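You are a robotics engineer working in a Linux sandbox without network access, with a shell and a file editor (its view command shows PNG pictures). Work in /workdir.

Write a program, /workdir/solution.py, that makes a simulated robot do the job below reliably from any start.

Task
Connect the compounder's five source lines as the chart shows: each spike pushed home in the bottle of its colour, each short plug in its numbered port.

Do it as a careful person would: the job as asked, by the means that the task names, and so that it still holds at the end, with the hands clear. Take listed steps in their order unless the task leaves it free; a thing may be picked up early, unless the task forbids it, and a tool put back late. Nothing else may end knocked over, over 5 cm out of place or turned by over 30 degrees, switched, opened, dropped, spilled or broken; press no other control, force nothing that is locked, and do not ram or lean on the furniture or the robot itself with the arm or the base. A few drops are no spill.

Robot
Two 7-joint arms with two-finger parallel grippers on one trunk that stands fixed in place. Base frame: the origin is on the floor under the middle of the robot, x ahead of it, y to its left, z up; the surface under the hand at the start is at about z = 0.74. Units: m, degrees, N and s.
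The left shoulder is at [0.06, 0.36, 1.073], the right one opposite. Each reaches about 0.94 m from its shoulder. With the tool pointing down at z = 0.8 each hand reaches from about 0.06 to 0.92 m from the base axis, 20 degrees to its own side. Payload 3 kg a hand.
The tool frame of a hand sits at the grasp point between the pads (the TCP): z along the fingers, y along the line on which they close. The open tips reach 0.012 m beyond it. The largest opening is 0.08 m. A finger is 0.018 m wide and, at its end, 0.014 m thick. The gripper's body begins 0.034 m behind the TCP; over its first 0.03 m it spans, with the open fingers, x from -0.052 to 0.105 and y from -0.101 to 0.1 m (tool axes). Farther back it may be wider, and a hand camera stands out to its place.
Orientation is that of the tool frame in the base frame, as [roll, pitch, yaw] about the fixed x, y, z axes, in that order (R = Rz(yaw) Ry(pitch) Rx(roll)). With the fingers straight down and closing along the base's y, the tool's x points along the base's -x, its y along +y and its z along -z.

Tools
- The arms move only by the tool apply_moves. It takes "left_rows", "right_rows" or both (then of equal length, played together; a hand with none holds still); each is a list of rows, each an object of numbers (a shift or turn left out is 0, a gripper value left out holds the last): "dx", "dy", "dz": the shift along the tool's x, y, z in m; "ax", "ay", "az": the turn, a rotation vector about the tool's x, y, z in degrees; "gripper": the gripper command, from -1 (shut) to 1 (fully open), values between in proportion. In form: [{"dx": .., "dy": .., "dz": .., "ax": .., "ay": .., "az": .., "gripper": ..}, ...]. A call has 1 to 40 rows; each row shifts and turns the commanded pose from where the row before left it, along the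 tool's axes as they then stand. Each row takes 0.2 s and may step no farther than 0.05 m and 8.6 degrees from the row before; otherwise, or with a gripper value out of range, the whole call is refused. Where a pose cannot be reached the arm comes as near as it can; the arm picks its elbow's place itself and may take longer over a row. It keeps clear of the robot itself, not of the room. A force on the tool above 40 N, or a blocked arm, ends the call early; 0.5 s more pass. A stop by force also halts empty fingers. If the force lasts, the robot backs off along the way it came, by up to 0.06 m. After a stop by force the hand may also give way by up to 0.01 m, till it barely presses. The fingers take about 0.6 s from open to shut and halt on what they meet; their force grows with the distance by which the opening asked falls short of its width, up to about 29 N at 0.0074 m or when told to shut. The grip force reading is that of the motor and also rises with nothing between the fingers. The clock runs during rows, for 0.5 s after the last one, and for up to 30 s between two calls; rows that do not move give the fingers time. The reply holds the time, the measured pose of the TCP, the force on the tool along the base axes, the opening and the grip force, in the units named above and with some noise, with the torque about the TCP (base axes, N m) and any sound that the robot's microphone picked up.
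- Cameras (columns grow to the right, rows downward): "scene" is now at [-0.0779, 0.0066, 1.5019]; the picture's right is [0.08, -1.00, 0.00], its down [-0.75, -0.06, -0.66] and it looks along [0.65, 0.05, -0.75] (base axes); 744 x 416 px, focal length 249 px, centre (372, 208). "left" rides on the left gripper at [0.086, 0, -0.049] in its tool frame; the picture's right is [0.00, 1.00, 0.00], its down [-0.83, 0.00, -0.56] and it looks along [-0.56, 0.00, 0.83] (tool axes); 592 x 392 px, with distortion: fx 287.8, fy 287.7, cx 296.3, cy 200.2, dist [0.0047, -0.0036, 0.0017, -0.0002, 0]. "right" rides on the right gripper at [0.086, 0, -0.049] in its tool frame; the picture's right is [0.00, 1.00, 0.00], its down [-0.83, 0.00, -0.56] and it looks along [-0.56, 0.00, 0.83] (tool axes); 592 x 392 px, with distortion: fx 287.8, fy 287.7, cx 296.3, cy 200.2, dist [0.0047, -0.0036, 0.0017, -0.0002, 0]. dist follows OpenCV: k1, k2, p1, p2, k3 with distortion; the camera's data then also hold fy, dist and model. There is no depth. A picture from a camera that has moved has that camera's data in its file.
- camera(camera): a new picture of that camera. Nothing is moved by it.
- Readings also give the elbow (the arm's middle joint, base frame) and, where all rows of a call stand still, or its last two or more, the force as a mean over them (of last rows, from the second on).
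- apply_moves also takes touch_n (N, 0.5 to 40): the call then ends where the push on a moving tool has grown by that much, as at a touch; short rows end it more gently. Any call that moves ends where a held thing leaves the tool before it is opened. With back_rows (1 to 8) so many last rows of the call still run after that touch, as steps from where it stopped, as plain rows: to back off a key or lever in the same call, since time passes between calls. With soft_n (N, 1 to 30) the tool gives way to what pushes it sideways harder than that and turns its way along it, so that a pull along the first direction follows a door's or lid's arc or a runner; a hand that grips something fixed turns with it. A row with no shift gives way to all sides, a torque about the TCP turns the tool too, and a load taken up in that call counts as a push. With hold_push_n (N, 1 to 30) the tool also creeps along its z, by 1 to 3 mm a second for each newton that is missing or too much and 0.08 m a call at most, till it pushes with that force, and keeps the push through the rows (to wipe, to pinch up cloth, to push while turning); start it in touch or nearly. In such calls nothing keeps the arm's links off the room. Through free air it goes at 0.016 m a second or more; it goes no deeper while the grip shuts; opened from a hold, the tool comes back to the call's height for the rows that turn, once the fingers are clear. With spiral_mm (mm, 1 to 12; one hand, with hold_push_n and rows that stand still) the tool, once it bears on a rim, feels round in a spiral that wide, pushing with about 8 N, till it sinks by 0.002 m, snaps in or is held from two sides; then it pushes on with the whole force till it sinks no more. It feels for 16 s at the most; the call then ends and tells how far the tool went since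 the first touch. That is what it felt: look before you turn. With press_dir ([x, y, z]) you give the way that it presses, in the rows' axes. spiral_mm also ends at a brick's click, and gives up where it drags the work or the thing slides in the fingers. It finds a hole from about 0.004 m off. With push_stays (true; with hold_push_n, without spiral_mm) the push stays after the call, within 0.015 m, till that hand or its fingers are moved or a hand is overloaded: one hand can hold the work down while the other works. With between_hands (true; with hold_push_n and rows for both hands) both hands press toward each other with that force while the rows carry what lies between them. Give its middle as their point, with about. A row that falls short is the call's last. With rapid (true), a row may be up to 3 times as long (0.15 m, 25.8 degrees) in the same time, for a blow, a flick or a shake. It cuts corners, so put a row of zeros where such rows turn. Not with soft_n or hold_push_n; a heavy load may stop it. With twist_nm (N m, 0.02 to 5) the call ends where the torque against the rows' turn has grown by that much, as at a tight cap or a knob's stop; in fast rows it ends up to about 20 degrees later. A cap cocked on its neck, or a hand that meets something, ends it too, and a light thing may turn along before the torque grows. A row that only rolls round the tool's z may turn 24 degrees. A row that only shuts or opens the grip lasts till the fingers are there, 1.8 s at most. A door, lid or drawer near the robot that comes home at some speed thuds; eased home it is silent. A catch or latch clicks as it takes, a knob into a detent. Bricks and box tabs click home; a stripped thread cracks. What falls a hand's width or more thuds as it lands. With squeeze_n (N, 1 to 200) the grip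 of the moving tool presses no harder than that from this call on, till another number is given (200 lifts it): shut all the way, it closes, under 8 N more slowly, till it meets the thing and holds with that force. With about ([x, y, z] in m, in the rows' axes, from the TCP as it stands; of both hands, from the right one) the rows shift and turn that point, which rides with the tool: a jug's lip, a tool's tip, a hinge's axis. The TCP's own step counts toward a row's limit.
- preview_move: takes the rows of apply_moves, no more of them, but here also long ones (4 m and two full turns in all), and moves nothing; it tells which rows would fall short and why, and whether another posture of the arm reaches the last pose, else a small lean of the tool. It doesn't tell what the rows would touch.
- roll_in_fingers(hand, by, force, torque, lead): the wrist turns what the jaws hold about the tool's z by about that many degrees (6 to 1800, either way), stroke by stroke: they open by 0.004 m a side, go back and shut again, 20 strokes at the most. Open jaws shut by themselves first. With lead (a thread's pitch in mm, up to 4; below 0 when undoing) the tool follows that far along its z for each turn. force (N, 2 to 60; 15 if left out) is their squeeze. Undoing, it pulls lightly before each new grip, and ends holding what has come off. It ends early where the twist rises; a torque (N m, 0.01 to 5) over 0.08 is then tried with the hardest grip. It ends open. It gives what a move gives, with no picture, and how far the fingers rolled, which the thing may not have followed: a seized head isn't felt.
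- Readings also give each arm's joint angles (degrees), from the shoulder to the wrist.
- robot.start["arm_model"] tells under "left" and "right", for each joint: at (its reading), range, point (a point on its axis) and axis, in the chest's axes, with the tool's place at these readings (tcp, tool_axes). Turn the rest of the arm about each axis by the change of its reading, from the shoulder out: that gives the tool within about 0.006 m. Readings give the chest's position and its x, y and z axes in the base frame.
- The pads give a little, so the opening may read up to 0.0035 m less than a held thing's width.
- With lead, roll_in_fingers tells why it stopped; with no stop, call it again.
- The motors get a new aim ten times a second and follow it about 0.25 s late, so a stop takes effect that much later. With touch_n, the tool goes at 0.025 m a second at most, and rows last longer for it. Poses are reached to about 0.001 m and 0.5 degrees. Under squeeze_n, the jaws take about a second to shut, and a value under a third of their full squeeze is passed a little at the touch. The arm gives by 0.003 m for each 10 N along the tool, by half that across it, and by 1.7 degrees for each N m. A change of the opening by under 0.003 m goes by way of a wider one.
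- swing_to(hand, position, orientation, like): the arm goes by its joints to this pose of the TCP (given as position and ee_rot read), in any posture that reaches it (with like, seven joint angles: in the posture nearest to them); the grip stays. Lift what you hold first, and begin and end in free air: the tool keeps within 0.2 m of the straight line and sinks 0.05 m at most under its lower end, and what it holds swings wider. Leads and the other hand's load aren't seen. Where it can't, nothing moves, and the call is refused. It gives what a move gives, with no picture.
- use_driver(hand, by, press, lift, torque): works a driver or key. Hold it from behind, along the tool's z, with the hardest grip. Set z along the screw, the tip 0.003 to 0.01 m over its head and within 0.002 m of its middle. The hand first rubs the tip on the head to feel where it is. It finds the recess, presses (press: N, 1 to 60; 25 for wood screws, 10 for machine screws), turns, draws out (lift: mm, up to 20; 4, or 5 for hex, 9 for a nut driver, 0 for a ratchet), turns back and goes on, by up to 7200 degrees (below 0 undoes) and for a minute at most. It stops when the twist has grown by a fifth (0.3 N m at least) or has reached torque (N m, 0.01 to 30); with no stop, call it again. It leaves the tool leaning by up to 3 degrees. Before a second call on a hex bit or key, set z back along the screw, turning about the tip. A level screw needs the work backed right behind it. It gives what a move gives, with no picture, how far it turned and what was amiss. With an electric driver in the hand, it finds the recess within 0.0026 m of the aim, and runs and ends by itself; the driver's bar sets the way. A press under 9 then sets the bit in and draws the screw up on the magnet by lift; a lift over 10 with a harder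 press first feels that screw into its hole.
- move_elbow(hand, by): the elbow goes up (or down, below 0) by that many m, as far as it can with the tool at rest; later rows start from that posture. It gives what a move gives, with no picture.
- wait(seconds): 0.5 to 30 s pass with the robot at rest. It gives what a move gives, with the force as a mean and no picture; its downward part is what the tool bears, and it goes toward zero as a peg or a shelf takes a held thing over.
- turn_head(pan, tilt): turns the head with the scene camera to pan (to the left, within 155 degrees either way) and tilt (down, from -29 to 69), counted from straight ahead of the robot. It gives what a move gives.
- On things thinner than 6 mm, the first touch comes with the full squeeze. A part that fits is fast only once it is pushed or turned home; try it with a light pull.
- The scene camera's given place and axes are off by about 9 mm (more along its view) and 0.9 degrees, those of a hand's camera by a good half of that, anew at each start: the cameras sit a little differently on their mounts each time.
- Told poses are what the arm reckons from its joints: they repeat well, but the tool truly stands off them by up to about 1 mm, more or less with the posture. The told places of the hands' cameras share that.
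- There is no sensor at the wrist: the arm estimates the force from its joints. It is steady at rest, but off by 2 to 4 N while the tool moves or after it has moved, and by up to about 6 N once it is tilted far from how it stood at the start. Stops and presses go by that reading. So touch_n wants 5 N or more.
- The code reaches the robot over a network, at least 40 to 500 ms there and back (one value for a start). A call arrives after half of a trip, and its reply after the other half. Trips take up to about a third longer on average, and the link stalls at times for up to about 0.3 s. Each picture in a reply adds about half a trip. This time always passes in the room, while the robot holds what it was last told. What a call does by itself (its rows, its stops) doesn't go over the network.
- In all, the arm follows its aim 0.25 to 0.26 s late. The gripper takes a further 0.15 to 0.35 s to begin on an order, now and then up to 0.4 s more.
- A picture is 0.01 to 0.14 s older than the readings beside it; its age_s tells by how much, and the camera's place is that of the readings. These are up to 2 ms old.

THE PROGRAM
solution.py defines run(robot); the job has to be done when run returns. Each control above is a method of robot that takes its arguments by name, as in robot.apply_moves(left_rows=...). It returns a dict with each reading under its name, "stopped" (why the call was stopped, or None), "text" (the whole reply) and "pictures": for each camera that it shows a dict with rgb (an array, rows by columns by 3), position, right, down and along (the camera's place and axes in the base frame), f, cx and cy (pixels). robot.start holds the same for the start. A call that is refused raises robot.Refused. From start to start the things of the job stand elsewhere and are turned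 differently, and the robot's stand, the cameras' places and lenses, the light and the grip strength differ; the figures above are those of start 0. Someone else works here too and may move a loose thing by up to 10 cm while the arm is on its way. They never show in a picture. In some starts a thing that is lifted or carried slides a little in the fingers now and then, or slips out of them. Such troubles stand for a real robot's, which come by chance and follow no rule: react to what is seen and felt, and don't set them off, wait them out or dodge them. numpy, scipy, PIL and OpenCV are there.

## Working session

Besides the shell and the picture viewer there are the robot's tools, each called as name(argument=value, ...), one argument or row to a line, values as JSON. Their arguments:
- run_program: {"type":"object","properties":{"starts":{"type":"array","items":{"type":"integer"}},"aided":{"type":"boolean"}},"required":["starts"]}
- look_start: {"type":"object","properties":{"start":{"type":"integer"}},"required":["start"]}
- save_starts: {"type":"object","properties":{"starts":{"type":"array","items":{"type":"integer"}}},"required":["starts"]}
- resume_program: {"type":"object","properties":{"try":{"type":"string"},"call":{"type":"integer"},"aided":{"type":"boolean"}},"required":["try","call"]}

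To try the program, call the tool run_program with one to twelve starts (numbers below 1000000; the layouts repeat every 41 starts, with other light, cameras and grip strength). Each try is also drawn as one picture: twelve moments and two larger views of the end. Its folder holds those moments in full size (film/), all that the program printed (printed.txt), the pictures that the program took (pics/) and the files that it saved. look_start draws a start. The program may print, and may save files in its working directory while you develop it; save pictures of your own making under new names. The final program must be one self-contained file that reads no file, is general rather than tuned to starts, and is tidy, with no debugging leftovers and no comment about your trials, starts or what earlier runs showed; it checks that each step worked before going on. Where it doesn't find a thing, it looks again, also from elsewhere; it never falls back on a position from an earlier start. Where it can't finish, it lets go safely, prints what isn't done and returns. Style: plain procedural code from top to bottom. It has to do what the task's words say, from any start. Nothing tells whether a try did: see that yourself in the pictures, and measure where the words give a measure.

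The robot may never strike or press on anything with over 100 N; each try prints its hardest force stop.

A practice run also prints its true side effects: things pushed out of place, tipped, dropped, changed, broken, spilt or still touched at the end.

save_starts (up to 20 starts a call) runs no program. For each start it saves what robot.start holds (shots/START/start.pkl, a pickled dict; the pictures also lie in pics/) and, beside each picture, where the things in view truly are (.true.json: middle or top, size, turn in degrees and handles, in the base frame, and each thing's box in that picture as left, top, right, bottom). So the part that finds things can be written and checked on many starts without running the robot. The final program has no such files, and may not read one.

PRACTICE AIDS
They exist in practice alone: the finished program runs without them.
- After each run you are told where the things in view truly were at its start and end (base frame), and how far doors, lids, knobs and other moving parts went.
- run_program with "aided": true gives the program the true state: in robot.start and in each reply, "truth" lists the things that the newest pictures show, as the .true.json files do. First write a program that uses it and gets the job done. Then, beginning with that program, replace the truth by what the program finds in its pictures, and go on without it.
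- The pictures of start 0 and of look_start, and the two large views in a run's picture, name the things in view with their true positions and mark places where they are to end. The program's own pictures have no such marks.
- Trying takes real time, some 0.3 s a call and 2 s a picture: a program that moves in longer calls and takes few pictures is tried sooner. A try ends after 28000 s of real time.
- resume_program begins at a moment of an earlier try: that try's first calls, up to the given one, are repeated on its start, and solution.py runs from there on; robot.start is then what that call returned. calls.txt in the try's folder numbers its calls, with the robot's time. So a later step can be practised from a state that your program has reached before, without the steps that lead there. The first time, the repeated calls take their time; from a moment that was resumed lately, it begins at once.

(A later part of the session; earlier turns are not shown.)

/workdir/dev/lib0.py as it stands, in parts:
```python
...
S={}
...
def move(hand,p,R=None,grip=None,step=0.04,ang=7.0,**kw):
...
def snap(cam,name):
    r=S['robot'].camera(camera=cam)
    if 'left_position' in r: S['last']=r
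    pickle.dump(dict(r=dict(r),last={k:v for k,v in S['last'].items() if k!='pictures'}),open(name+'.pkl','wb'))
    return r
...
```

```bash
cd /workdir; ls -R runs/003_start0 | head -60; cat runs/003_start0/calls.txt; head -c 1500 runs/003_start0/printed.txt; ls
```

```text
runs/003_start0:
calls.txt
film
film.png
l0.pkl
l1.pkl
l2.pkl
pics
printed.txt
r0.pkl
r1.pkl
r2.pkl
r3.pkl
s0.pkl
solution.py

runs/003_start0/film:
00_0s.png
01_0s.png
02_4s.png
03_4s.png
04_9s.png
05_9s.png
06_17s.png
07_17s.png
08_25s.png
09_25s.png
10_26s.png
11_26s.png

runs/003_start0/pics:
000_left.json
000_left.png
000_right.json
000_right.png
000_scene.json
000_scene.png
003_scene.json
003_scene.png
005_right.json
005_right.png
007_right.json
007_right.png
010_right.json
010_right.png
014_left.json
014_left.png
016_left.json
016_left.png
019_left.json
019_left.png
020_right.json
020_right.png
1 1.9 s apply_moves
2 3.7 s apply_moves
3 4.0 s camera
4 7.0 s apply_moves
5 7.4 s camera
6 8.9 s apply_moves
7 9.2 s camera
8 10.7 s apply_moves
9 11.0 s camera
10 13.3 s apply_moves
11 17.1 s apply_moves
12 17.4 s camera
13 21.0 s apply_moves
14 21.3 s camera
15 24.9 s apply_moves
16 25.1 s camera
17 25.6 s camera
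['Refused', 'start']
move left t 1.9 [0.45   0.3998 1.0505] err [ 0.  -0.2  0.5] 0.24 F [0.4, 0.0, -1.7] op 0.08 q [-1.0, -26.2, -4.8, 148.4, -2.2, 57.7, -4.0] stop None []
t: 1.9
left_position: [0.45, 0.3998, 1.0505]
left_ee_rot: [-179.8, 0.1, -179.9]
left_force: [0.4, 0.0, -1.7]
left_ft_torque: [-0.08, 0.02, 0.13]
left_opening: 0.08
left_grasp_force: 0.1
left_joint angles: [-1.0, -26.2, -4.8, 148.4, -2.2, 57.7, -4.0]
left_elbow: [-0.0062, 0.3659, 1.3927]
right_position: [0.573, -0.2187, 1.0411]
right_ee_rot: [-180.0, 0.0, 180.0]
right_force: [-0.1, 0.4, 0.6]
right_ft_torque: [0.04, -0.07, 0.1]
right_opening: 0.08
right_grasp_force: 0.0
right_joint angles: [11.1, -0.8, 4.3, 124.2, 0.1, 56.7, 15.3]
right_elbow: [0.1351, -0.3389, 1.3901]
left joints allow a turn about the tool's z of: [250.0, -170.0]
chest position: [0.0001, -0.0003, 1.0731]
chest axes: [[1.0, 0.0001, -0.0001], [-0.0001, 1.0, 0.0001], [0.0001, -0.0001, 1.0]]
head pan, tilt: [4.4, 48.9]
dict_keys(['stopped', 'text', 't', 'left_position', 'left_ee_rot', 'left_force', 'left_ft_torque', 'left_opening', 'left_grasp_force', 'left_joint angles', 'left_elbow', 'right_position', 'right_ee_rot', 'right_force', 'right_ft_torque', 'right_opening', 'right_grasp_force', 'right_joint angles', 'right_elbow', "left joints allow a turn about the tool's z of", 'chest position', 'chest axes', 'head pan, tilt', 'truth', 'pictures'])
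move right t 3.7 [ 0.4494 -0.35    1.0497] err [-0.6  0.  -0.3] 0.25 F [-0.9, 0.1, 1.3] op 0.08 q [dev
pics
runs
shots
solution.py
start0
v
```

View /workdir/runs/003_start0/film.png

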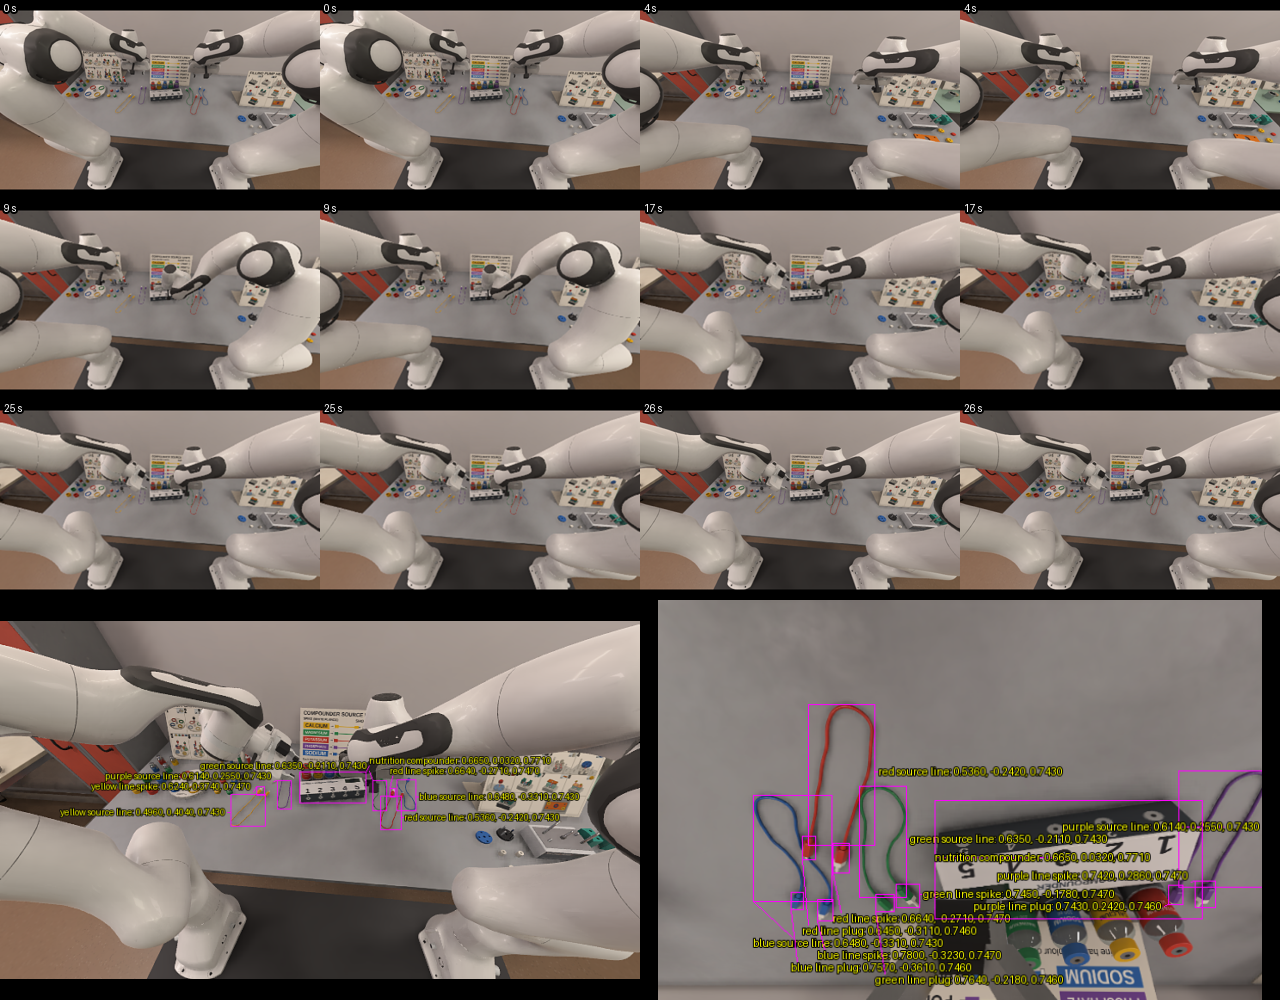

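```bash
cd /workdir; cat > dev/mont.py <<'EOF'
import sys,cv2,numpy as np
# usage: mont.py out scale cols files...
out,sc,cols=sys.argv[1],float(sys.argv[2]),int(sys.argv[3])
ims=[]
for f in sys.argv[4:]:
    im=cv2.imread(f); im=cv2.resize(im,None,fx=sc,fy=sc,interpolation=cv2.INTER_CUBIC if sc>1 else cv2.INTER_AREA)
    cv2.putText(im,f.split('/')[-1],(4,16),0,0.55,(0,255,255),1); ims.append(im)
H=max(i.shape[0] for i in ims);W=max(i.shape[1] for i in ims)
ims=[np.pad(i,((0,H-i.shape[0]),(0,W-i.shape[1]),(0,0))) for i in ims]
while len(ims)%cols: ims.append(ims[0]*0)
cv2.imwrite(out,np.vstack([np.hstack(ims[i:i+cols]) for i in range(0,len(ims),cols)]))
EOF
P=runs/003_start0/pics; python3 dev/mont.py v/a.png 1.6 2 $P/005_right.png $P/007_right.png $P/010_right.png $P/020_right.png; python3 dev/mont.py v/b.png 1.5 2 $P/014_left.png $P/016_left.png $P/019_left.png $P/003_scene.png
python3 -c "
import pickle
for n in ['s0','r0','r1','r2']:
    d=pickle.load(open(f'runs/003_start0/{n}.pkl','rb'))
    for t in d['r']['truth']:
        if 'line' not in t['name']: print(n,t)
"
```

```text
s0 {'name': 'carrying knob', 'centre': [0.66, 0.46, 0.773], 'size': [0.03, 0.03, 0.066], 'yaw': 90.0, 'tilt': 0, 'foot_top_z': [0.74, 0.806]}
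r0 {'name': 'nutrition compounder', 'centre': [0.665, 0.032, 0.771], 'size': [0.3, 0.16, 0.062], 'yaw': -80.0, 'tilt': 0, 'foot_top_z': [0.74, 0.802]}
r0 {'name': 'sodium bottle', 'centre': [0.708, 0.04, 0.814], 'size': [0.044, 0.044, 0.104], 'yaw': -80.0, 'tilt': 0, 'foot_top_z': [0.762, 0.866]}
r0 {'name': 'magnesium bottle', 'centre': [0.719, -0.016, 0.814], 'size': [0.044, 0.044, 0.104], 'yaw': -80.0, 'tilt': 0, 'foot_top_z': [0.762, 0.866]}
r1 {'name': 'nutrition compounder', 'centre': [0.665, 0.032, 0.771], 'size': [0.3, 0.16, 0.062], 'yaw': -80.0, 'tilt': 0, 'foot_top_z': [0.74, 0.802]}
r1 {'name': 'sodium bottle', 'centre': [0.708, 0.04, 0.814], 'size': [0.044, 0.044, 0.104], 'yaw': -80.0, 'tilt': 0, 'foot_top_z': [0.762, 0.866]}
r1 {'name': 'calcium bottle', 'centre': [0.698, 0.096, 0.814], 'size': [0.044, 0.044, 0.104], 'yaw': -80.0, 'tilt': 0, 'foot_top_z': [0.762, 0.866]}
r1 {'name': 'magnesium bottle', 'centre': [0.719, -0.016, 0.814], 'size': [0.044, 0.044, 0.104], 'yaw': -80.0, 'tilt': 0, 'foot_top_z': [0.762, 0.866]}
r2 {'name': 'sodium bottle', 'centre': [0.708, 0.04, 0.814], 'size': [0.044, 0.044, 0.104], 'yaw': -80.0, 'tilt': 0, 'foot_top_z': [0.762, 0.866]}
r2 {'name': 'nutrition compounder', 'centre': [0.665, 0.032, 0.771], 'size': [0.3, 0.16, 0.062], 'yaw': -80.0, 'tilt': 0, 'foot_top_z': [0.74, 0.802]}
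r2 {'name': 'calcium bottle', 'centre': [0.698, 0.096, 0.814], 'size': [0.044, 0.044, 0.104], 'yaw': -80.0, 'tilt': 0, 'foot_top_z': [0.762, 0.866]}
r2 {'name': 'magnesium bottle', 'centre': [0.719, -0.016, 0.814], 'size': [0.044, 0.044, 0.104], 'yaw': -80.0, 'tilt': 0, 'foot_top_z': [0.762, 0.866]}
```

View /workdir/v/a.png

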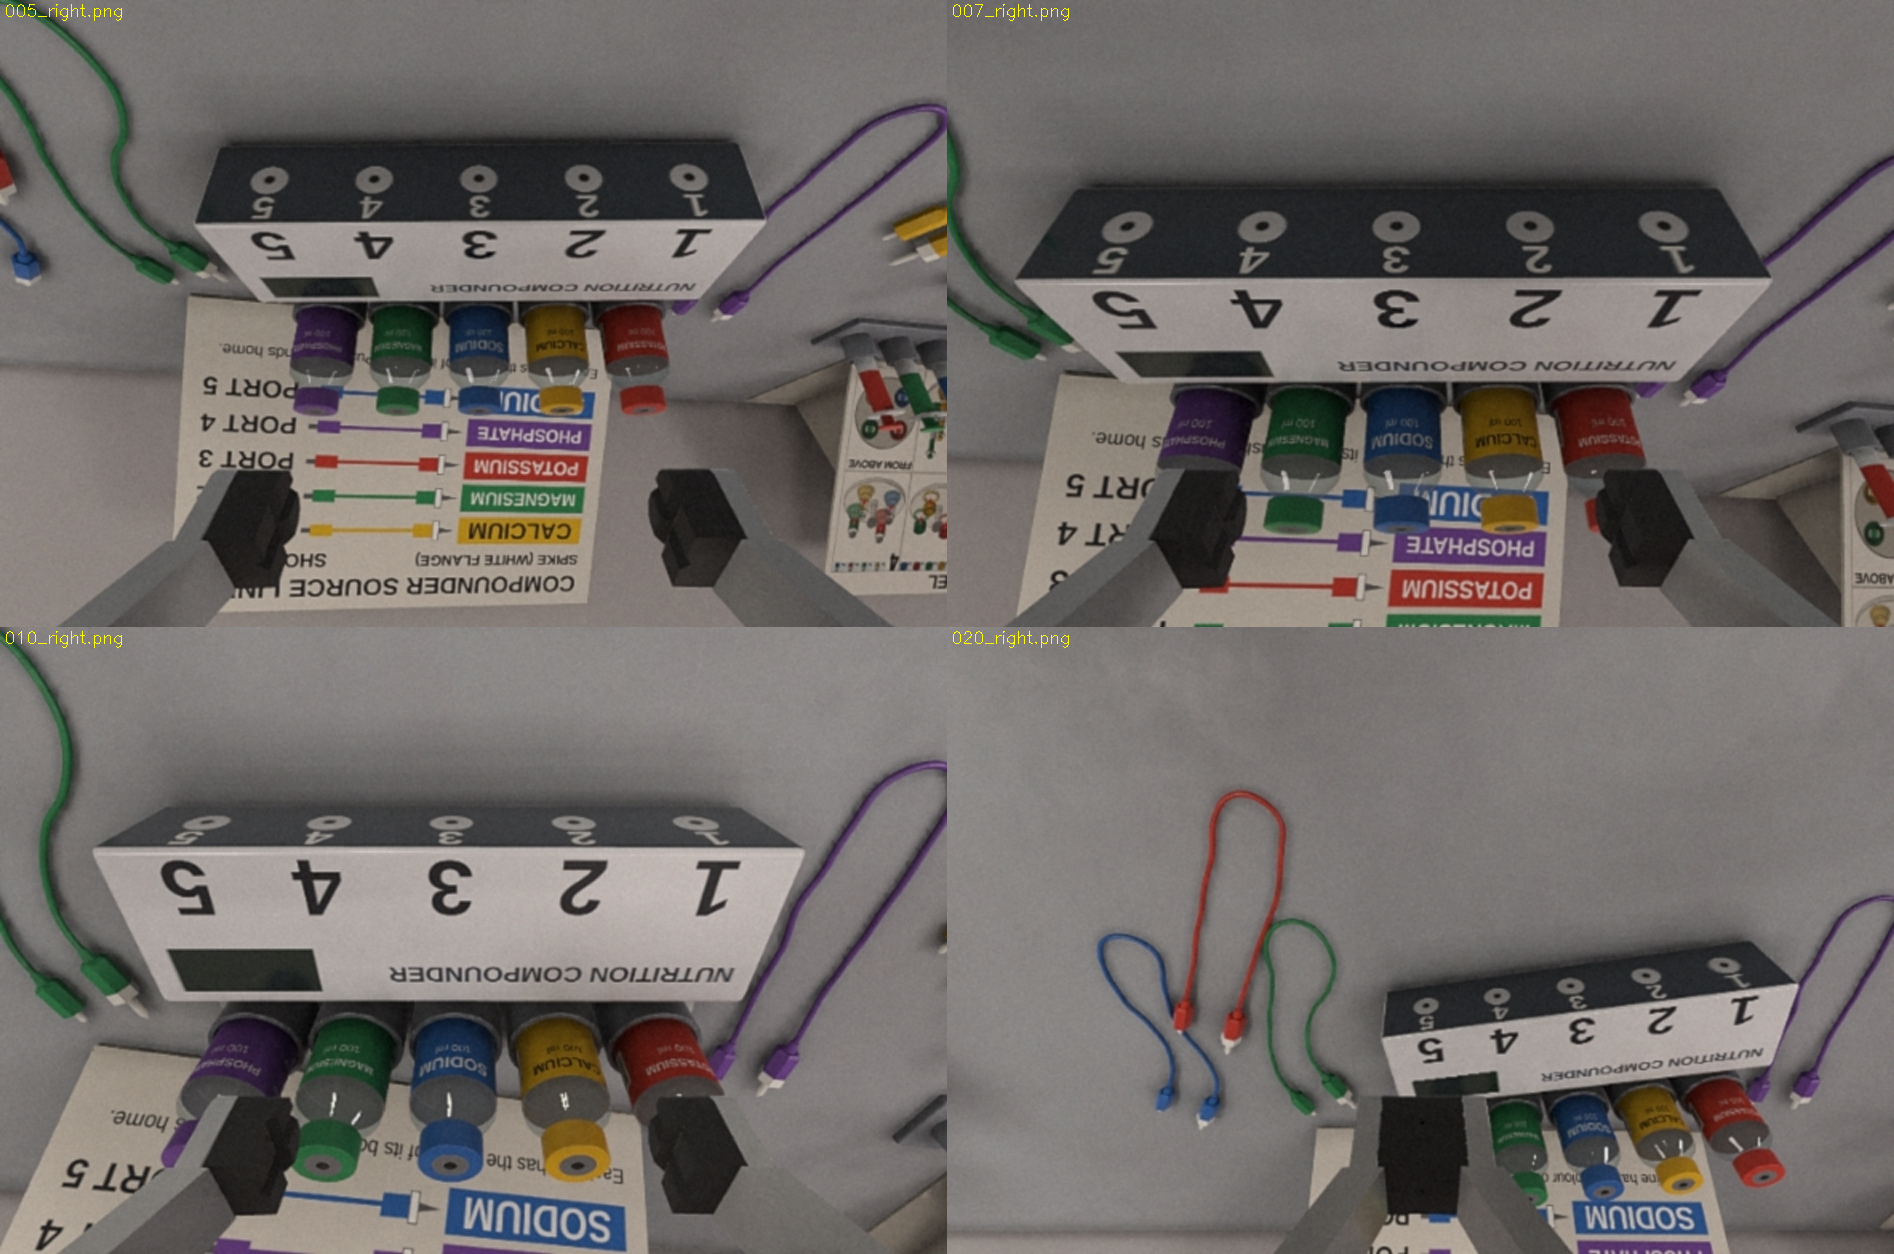

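View /workdir/v/b.png

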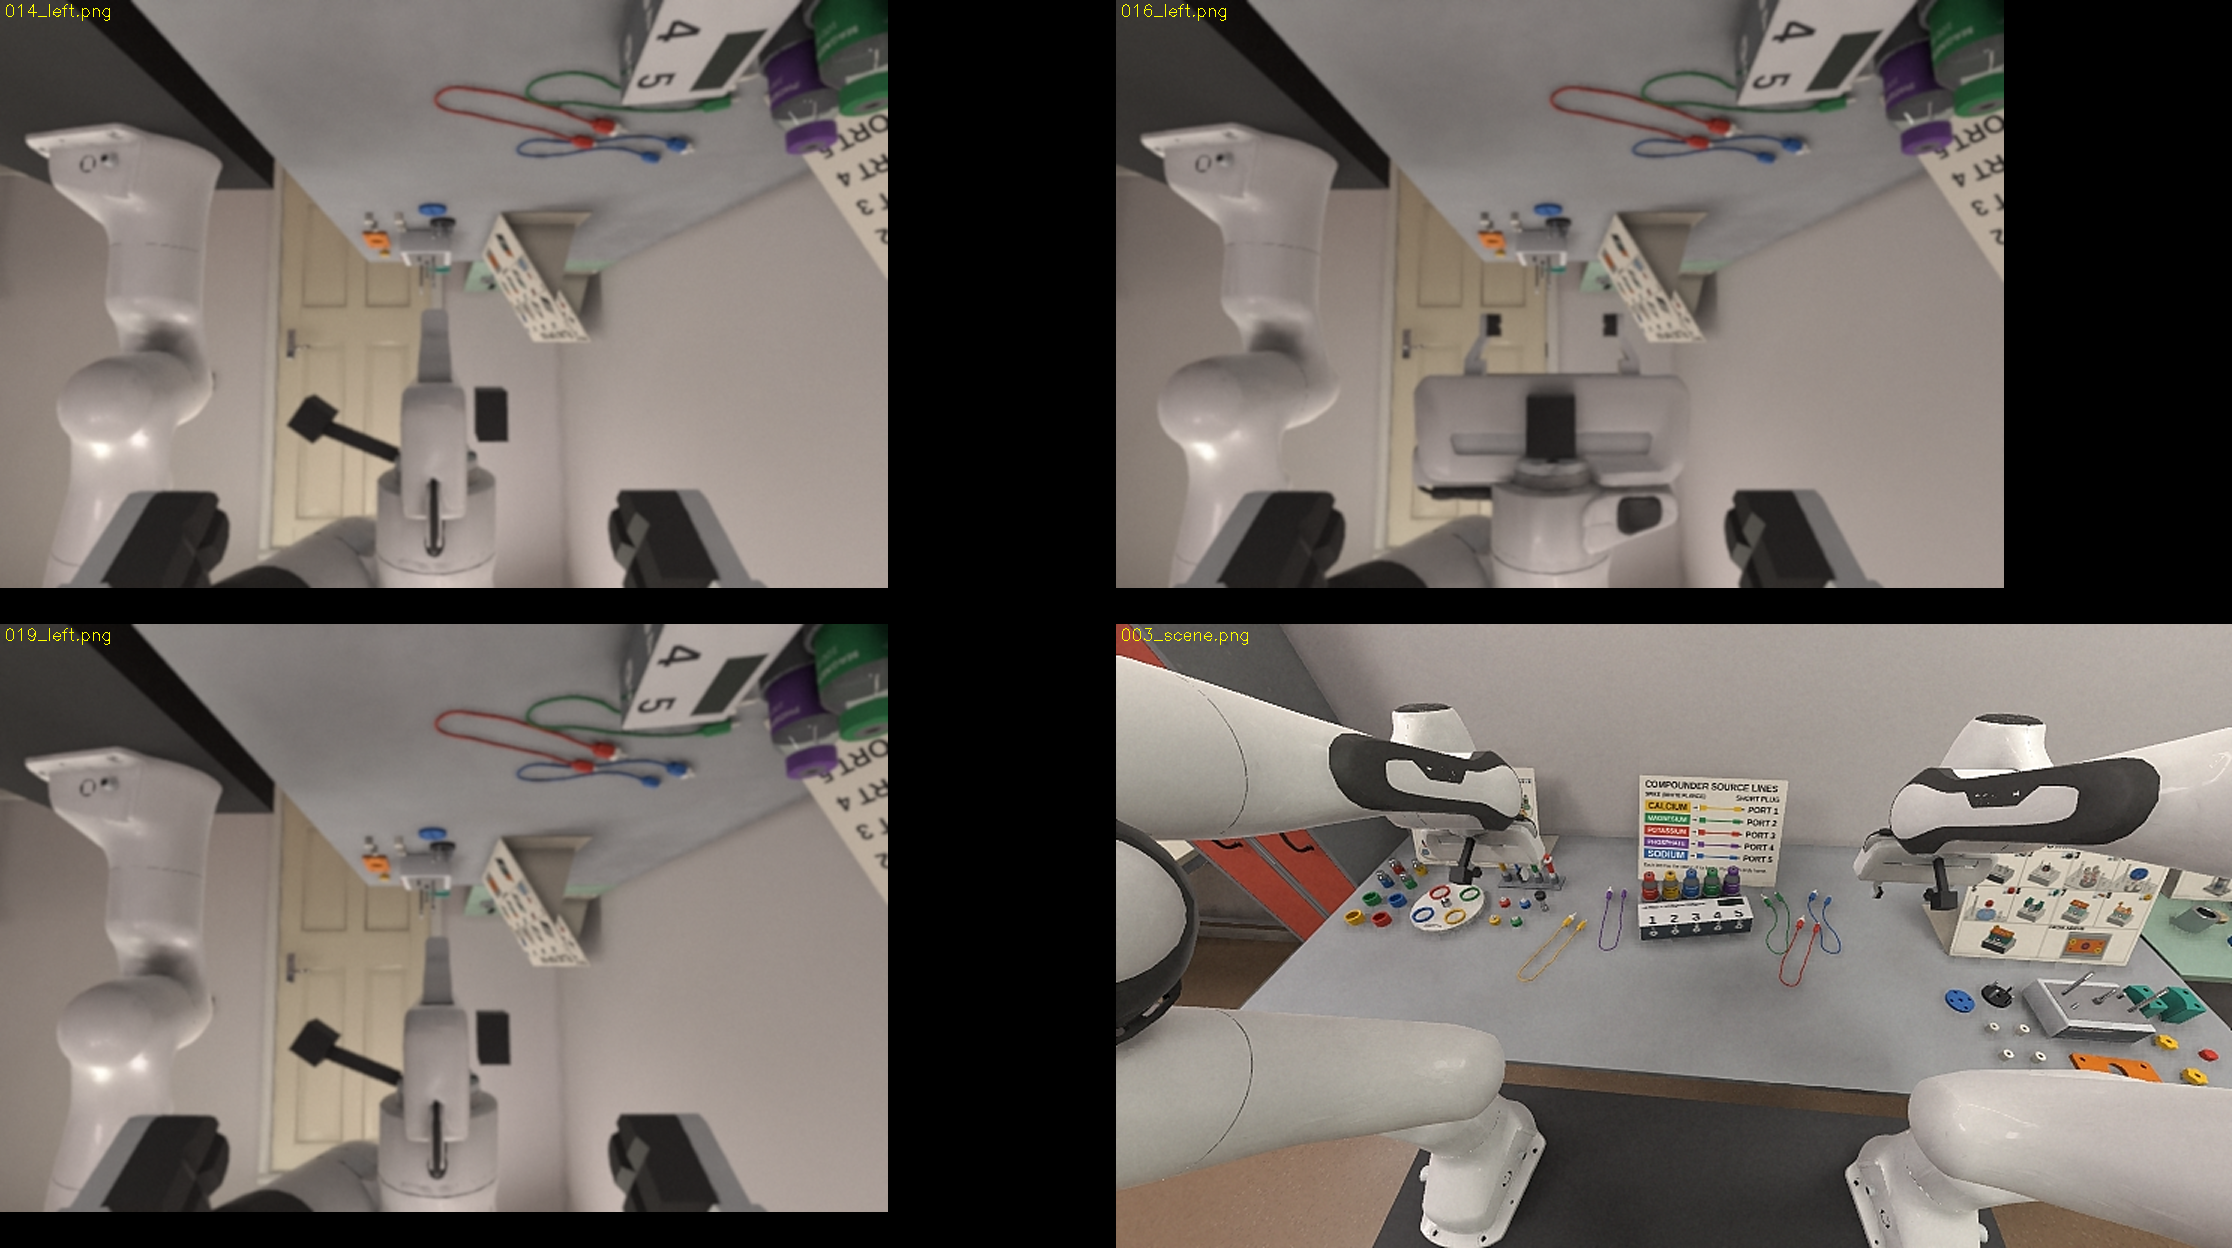

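```bash
cd /workdir; cat > dev/kin.py <<'EOF'
import pickle, numpy as np
from scipy.spatial.transform import Rotation as Ro
from scipy.optimize import least_squares
np.set_printoptions(precision=3,suppress=True,linewidth=200)
d=pickle.load(open('/workdir/shots/0/start.pkl','rb'))
M=d['arm_model']; CH=np.array([0,0,1.073])
def fk(hand,q,all=False):
    m=M[hand]; R=np.eye(3); t=np.zeros(3); pts=[];axs=[]
    for i in range(7):
        a=np.array(m['axis'][i]); a=a/np.linalg.norm(a); p=np.array(m['point'][i])
        pts.append(R@p+t+CH); axs.append(R@a)
        Ri=Ro.from_rotvec(a*np.radians(q[i]-m['at'][i])).as_matrix()
        t=t+R@(p-Ri@p); R=R@Ri
    out=(R@np.array(m['tcp'])+t+CH, R@np.array(m['tool_axes']).T)
    return out+(np.array(pts),np.array(axs)) if all else out
def ik(hand,p,R,q0,margin=4):
    lo,hi=np.array(M[hand]['range']).T
    def f(q):
        a,B=fk(hand,q); return np.r_[(a-p)*1000,Ro.from_matrix(B@R.T).as_rotvec()*300,(q-q0)*0.002]
    s=least_squares(f,np.clip(q0,lo+margin+.1,hi-margin-.1),bounds=(lo+margin,hi-margin),max_nfev=60)
    return s.x,np.linalg.norm(s.fun[:6])
def rot(axis,deg): return Ro.from_euler(axis,deg,degrees=True).as_matrix()
DOWN=rot('y',180)
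def tool(yaw,tilt,flip=False):
    R=rot('z',yaw)@rot('y',-tilt)@DOWN
    return R@rot('z',180) if flip else R
if __name__=='__main__':
    print(fk('right',[9.7, 8.8, 27.9, 134.3, -58.7, 20.0, 79.6])[0], fk('left',[59.5, -27.4, -42.8, 151.6, 46.4, 41.9, -106.5])[0])
    for y in (-0.2,0,0.25):
      for x in (0.69,0.78):
        for yaw in (0,20,40):
          for tilt in (75,90):
            q=np.array(M['right']['at'])
            for tt in np.linspace(0,tilt,4):
                q,e=ik('right',np.array([x,y,0.89]),tool(yaw,tt),q)
            print(x,y,yaw,tilt,q.round(),round(e,1),fk('right',q,True)[2][[3,4]].ravel())
EOF
python3 dev/kin.py
cat > dev/e2.py <<'EOF'
def run(robot):
    S['robot']=robot; S['last']=robot.start
    r=move('left',[0.45,0.45,1.05],tool(0,0))
    r=move('right',[0.66,-0.29,0.85],tool(-23,0))
    snap('right','r0')
    r=move('right',[0.69,-0.305,0.79],tool(-23,-15))
    snap('right','r1')
    r=move('right',[0.64,-0.285,0.77],tool(-23,0))
    snap('right','r2')
    r=move('right',[0.64,-0.285,0.85],tool(-23,0))
    r=move('right',[0.645,-0.30,0.82],tool(-113,0))
    snap('right','r3')
    r=move('right',[0.645,-0.30,0.775],tool(-113,0))
    snap('right','r4')
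    r=move('right',[0.6,-0.25,0.9],tool(-60,0))
    r=move('right',[0.5,0.0,0.85],tool(10,10))
    r=move('right',[0.555,0.013,0.78],tool(10,10))
    snap('right','r5')
    r=move('right',[0.52,0.0,0.80],tool(10,20))
    snap('right','r6')
    r=move('right',[0.55,0.0,0.95],tool(10,40))
    r=move('right',[0.69,0.037,0.93],tool(10,75))
    snap('right','r7')
    r=move('right',[0.70,0.039,0.89],tool(10,75))
    snap('right','r8')
    r=move('right',[0.60,0.039,0.95],tool(10,75))
EOF
cat dev/lib0.py dev/e2.py > solution.py
```

```text
[ 0.501 -0.     0.95 ] [0.45  0.151 1.051]
0.69 -0.2 0 75 [ -52.   62.   69.  127. -160.   62.  115.] 31.1 [ 0.301 -0.541  1.198  0.508 -0.265  1.009]
0.69 -0.2 0 90 [ -48.   59.   70.  128. -160.   73.  115.] 93.3 [ 0.31  -0.519  1.21   0.496 -0.233  1.016]
0.69 -0.2 20 75 [-60.  95.  75. 125.  -1. -29. -91.] 96.9 [ 0.284 -0.593  1.024  0.509 -0.281  0.942]
0.69 -0.2 20 90 [-61.  95.  68. 123. -33. -29. -67.] 106.9 [ 0.279 -0.596  1.015  0.503 -0.298  0.89 ]
0.69 -0.2 40 75 [-60.  92.  74. 129.  -0. -29. -95.] 7.2 [ 0.285 -0.594  1.037  0.486 -0.267  0.951]
0.69 -0.2 40 90 [-59.  95.  63. 121. -55. -29. -50.] 22.4 [ 0.283 -0.589  1.008  0.496 -0.3    0.848]
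0.78 -0.2 0 75 [ 71.  92. -75. 107.  -0. -29.  87.] 41.6 [ 0.237 -0.087  1.043  0.581 -0.245  0.941]
0.78 -0.2 0 90 [ -37.   62.   62.  108. -160.   61.  115.] 87.6 [ 0.34  -0.481  1.189  0.588 -0.237  1.008]
0.78 -0.2 20 75 [-45.  90.  73. 105.  -0. -29. -83.] 63.8 [ 0.341 -0.526  1.052  0.59  -0.244  0.939]
0.78 -0.2 20 90 [-46.  95.  69. 102. -34. -29. -60.] 78.8 [ 0.333 -0.53   1.016  0.589 -0.267  0.878]
0.78 -0.2 40 75 [ -39.   60.   58.   97.  123.   16. -182.] 0.0 [ 0.335 -0.491  1.191  0.647 -0.317  1.029]
0.78 -0.2 40 90 [ -39.   60.   52.  102.  122.   39. -182.] 0.0 [ 0.333 -0.497  1.188  0.623 -0.335  0.978]
0.69 0 0 75 [ 95.  94. -79. 113. -14. -19. 108.] 0.0 [ 0.112 -0.04   1.036  0.497 -0.084  0.97 ]
0.69 0 0 90 [ 88.  95. -61.  94.  79. -29.  17.] 5.5 [ 0.141 -0.051  1.005  0.481 -0.025  0.812]
0.69 0 20 75 [ -25.   62.   63.  110. -160.   49.  115.] 30.0 [ 0.36  -0.421  1.188  0.542 -0.124  1.006]
0.69 0 20 90 [ -22.   60.   63.  111. -160.   59.  115.] 94.5 [ 0.359 -0.403  1.197  0.523 -0.097  1.014]
0.69 0 40 75 [-31.  92.  75. 109.  -0. -29. -86.] 55.7 [ 0.372 -0.453  1.043  0.519 -0.103  0.941]
0.69 0 40 90 [ -38.   95.   79.   95. -160.   12.   67.] 99.1 [ 0.357 -0.489  1.029  0.625 -0.214  0.948]
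0.78 0 0 75 [ 79.  92. -78.  93. -10. -15. 100.] 0.0 [ 0.201 -0.067  1.042  0.584 -0.087  0.958]
0.78 0 0 90 [ 81.  95. -83.  90. -22.  -6. 115.] 60.8 [ 0.191 -0.063  1.036  0.58  -0.05   0.984]
0.78 0 20 75 [ 68.  86. -67.  87.  -0. -29.  72.] 38.4 [ 0.248 -0.093  1.065  0.614 -0.113  0.925]
0.78 0 20 90 [ 70.  95. -67.  80.  35. -29.  49.] 58.6 [ 0.241 -0.094  1.014  0.603 -0.085  0.862]
0.78 0 40 75 [-20.  91.  73.  92.  -0. -29. -82.] 10.5 [ 0.384 -0.393  1.046  0.576 -0.07   0.933]
0.78 0 40 90 [-18.  95.  65.  82. -45. -29. -41.] 34.0 [ 0.38  -0.387  1.011  0.602 -0.108  0.847]
0.69 0.25 0 75 [ 77.  81. -58.  59. -35.  26. 108.] 0.0 [ 0.198 -0.064  1.077  0.497  0.166  0.97 ]
0.69 0.25 0 90 [ 82.  95. -76.  55. -26.  30. 115.] 12.4 [ 0.185 -0.062  1.026  0.484  0.177  0.939]
0.69 0.25 20 75 [ 81.  92. -76.  68. -16.  -7. 100.] 0.0 [ 0.188 -0.061  1.044  0.536  0.102  0.959]
0.69 0.25 20 90 [ 81.  95. -83.  62. -25.   2. 115.] 51.7 [ 0.191 -0.063  1.035  0.526  0.133  0.975]
0.69 0.25 40 75 [ 62.  80. -39.  62.   3. -29.  37.] 0.0 [ 0.256 -0.099  1.064  0.557  0.069  0.876]
0.69 0.25 40 90 [ 53.  95. -25.  31.  26. -29.   3.] 23.2 [ 0.275 -0.136  0.971  0.536  0.118  0.824]
0.78 0.25 0 75 [ 59.  95. -70.  27.  -9.  31.  91.] 27.9 [ 0.288 -0.133  1.017  0.564  0.139  0.95 ]
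0.78 0.25 0 90 [ 58.  95. -65.  25. -42.  36. 115.] 31.8 [ 0.287 -0.134  1.01   0.555  0.145  0.938]
0.78 0.25 20 75 [ 53.  95. -68.  27. -13.   7.  86.] 17.6 [ 0.308 -0.156  1.014  0.607  0.088  0.943]
0.78 0.25 20 90 [ 44.  95. -35.  10. -77.  22. 115.] 35.5 [ 0.315 -0.18   0.979  0.592  0.099  0.956]
0.78 0.25 40 75 [ 41.  91.  -4.  27.   0. -12.   4.] 31.4 [ 0.301 -0.159  0.982  0.59   0.084  0.874]
0.78 0.25 40 90 [ 49.  95. -38.  32.  17. -27.  25.] 58.2 [ 0.302 -0.161  0.981  0.601  0.056  0.847]
```

run_program(
  starts=[0],
  aided=true,
)

```text
start 0: the program ran to its end; ended at 32 s after 24 calls; force stops 0; side effects: none; picture: runs/004_start0/film.png
truly, at the start (base frame, m): red source line middle [0.536, -0.242, 0.743]; red line spike middle [0.664, -0.271, 0.747], turned -113.0 degrees; red line plug middle [0.645, -0.311, 0.746], turned -113.0 degrees; yellow source line middle [0.496, 0.404, 0.743]; yellow line spike middle [0.624, 0.374, 0.747], turned -113.0 degrees; yellow line plug middle [0.605, 0.335, 0.746], turned -113.0 degrees; blue source line middle [0.648, -0.331, 0.743]; blue line spike middle [0.78, -0.323, 0.747], turned -118.0 degrees; blue line plug middle [0.757, -0.361, 0.746], turned -118.0 degrees; green source line middle [0.635, -0.211, 0.743]; green line spike middle [0.745, -0.178, 0.747], turned -61.0 degrees; green line plug middle [0.764, -0.218, 0.746], turned -61.0 degrees; purple source line middle [0.614, 0.255, 0.743]; purple line spike middle [0.742, 0.286, 0.747], turned -86.0 degrees; purple line plug middle [0.743, 0.242, 0.746], turned -86.0 degrees; potassium bottle middle [0.688, 0.152, 0.814], turned -80.0 degrees
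truly, at the end (base frame, m): red source line middle [0.536, -0.242, 0.743]; red line spike middle [0.664, -0.271, 0.747], turned -113.0 degrees; yellow source line middle [0.496, 0.404, 0.743]; yellow line spike middle [0.624, 0.374, 0.747], turned -113.0 degrees; yellow line plug middle [0.605, 0.335, 0.746], turned -113.0 degrees; blue source line middle [0.648, -0.331, 0.743]; green source line middle [0.635, -0.211, 0.743]; purple source line middle [0.614, 0.255, 0.743]; purple line spike middle [0.742, 0.286, 0.747], turned -86.0 degrees; purple line plug middle [0.743, 0.242, 0.746], turned -86.0 degrees; sodium bottle middle [0.708, 0.04, 0.814], turned -80.0 degrees; calcium bottle middle [0.698, 0.096, 0.814], turned -80.0 degrees; nutrition compounder middle [0.665, 0.032, 0.771], turned -80.0 degrees; magnesium bottle middle [0.719, -0.016, 0.814], turned -80.0 degrees; potassium bottle middle [0.688, 0.152, 0.814], turned -80.0 degrees; phosphate bottle middle [0.729, -0.072, 0.814], turned -80.0 degrees
move left t 2.1 [0.4494 0.4496 1.05  ] err [-0.6 -0.4  0. ] 0.22 F [-0.4, 0.0, -3.0] op 0.08 q [-4.2, -24.8, -8.5, 147.1, -3.9, 57.5, -9.8] stop None []
move right t 4.2 [ 0.6594 -0.2908  0.8503] err [-0.6 -0.8  0.3] 0.14 F [-0.6, 1.2, 1.4] op 0.08 q [7.5, 27.5, -0.9, 115.7, 1.0, 36.9, 28.9] stop None []
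move right t 6.0 [ 0.6903 -0.3045  0.7907] err [0.3 0.5 0.7] 0.32 F [-0.7, 1.0, 1.4] op 0.08 q [1.8, 43.8, 2.0, 94.6, 6.1, 55.2, 22.1] stop None []
move right t 7.9 [ 0.6405 -0.2847  0.7701] err [0.5 0.3 0.1] 0.0 F [-0.4, 0.6, 0.2] op 0.08 q [9.1, 35.5, -1.6, 117.8, 1.9, 26.8, 29.1] stop None []
move right t 9.5 [ 0.6393 -0.285   0.8491] err [-0.7  0.  -0.9] 0.22 F [-1.1, 0.1, 0.3] op 0.08 q [9.3, 25.2, -1.9, 119.9, 1.6, 35.1, 29.3] stop None []
move right t 12.9 [ 0.6454 -0.3007  0.8209] err [ 0.4 -0.7  0.9] 0.42 F [0.2, -0.8, 1.6] op 0.08 q [24.2, 30.7, -18.0, 118.2, 17.0, 33.6, 107.7] stop None []
move right t 14.7 [ 0.6449 -0.2996  0.7756] err [-0.1  0.4  0.6] 0.47 F [-1.3, 0.5, 1.5] op 0.08 q [22.8, 36.6, -15.9, 116.8, 19.0, 29.1, 105.9] stop None []
move right t 17.7 [ 0.6002 -0.2507  0.8997] err [ 0.2 -0.7 -0.3] 0.17 F [-1.1, 0.8, 0.6] op 0.08 q [22.0, 15.2, -10.5, 126.8, 4.5, 38.6, 68.4] stop None []
move right t 20.8 [ 0.4994 -0.      0.8499] err [-0.6 -0.  -0.1] 0.31 F [-1.8, -1.1, 2.3] op 0.08 q [36.2, 21.4, 2.7, 129.4, -16.3, 20.8, 43.3] stop None []
move right t 22.4 [0.5553 0.0127 0.7802] err [ 0.3 -0.3  0.2] 0.14 F [-1.6, 0.1, 1.8] op 0.08 q [35.0, 36.7, 1.4, 116.2, -16.6, 18.6, 41.3] stop None []
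move right t 24.3 [0.52   0.0003 0.8007] err [0.  0.3 0.7] 0.53 F [-2.3, 0.9, 1.3] op 0.08 q [51.4, 31.0, -15.0, 128.6, -26.4, 4.2, 56.1] stop None []
move right t 26.4 [0.5496 0.0006 0.9502] err [-0.4  0.6  0.2] 0.48 F [-1.4, 0.0, 2.3] op 0.08 q [91.9, 23.7, -59.8, 133.0, -42.5, -1.6, 73.3] stop None []
move right t 28.6 [0.6902 0.0373 0.9292] err [ 0.2  0.3 -0.8] 0.44 F [-0.6, -1.5, 3.4] op 0.08 q [92.2, 86.1, -76.5, 111.3, -4.6, -27.5, 88.4] stop None []
move right t 30.3 [0.7005 0.0381 0.89  ] err [ 0.5 -0.9  0. ] 0.29 F [-0.3, -0.7, 2.8] op 0.08 q [89.2, 90.1, -73.0, 107.0, 3.7, -27.7, 83.8] stop None []
move right t 32.1 [0.5997 0.0396 0.9498] err [-0.3  0.6 -0.2] 0.12 F [0.0, -1.5, 2.6] op 0.08 q [107.3, 79.7, -75.1, 128.2, 2.6, -28.7, 79.6] stop None []
```

```bash
cd /workdir; D=$(ls -d runs/*/ | tail -1); echo $D; ls $D/pics/*right.png; python3 dev/mont.py v/a.png 1.1 3 $(ls $D/pics/*right.png | tail -9)
```

```text
runs/004_start0/
runs/004_start0//pics/000_right.png
runs/004_start0//pics/003_right.png
runs/004_start0//pics/006_right.png
runs/004_start0//pics/008_right.png
runs/004_start0//pics/012_right.png
runs/004_start0//pics/014_right.png
runs/004_start0//pics/019_right.png
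runs/004_start0//pics/021_right.png
runs/004_start0//pics/025_right.png
runs/004_start0//pics/027_right.png
```

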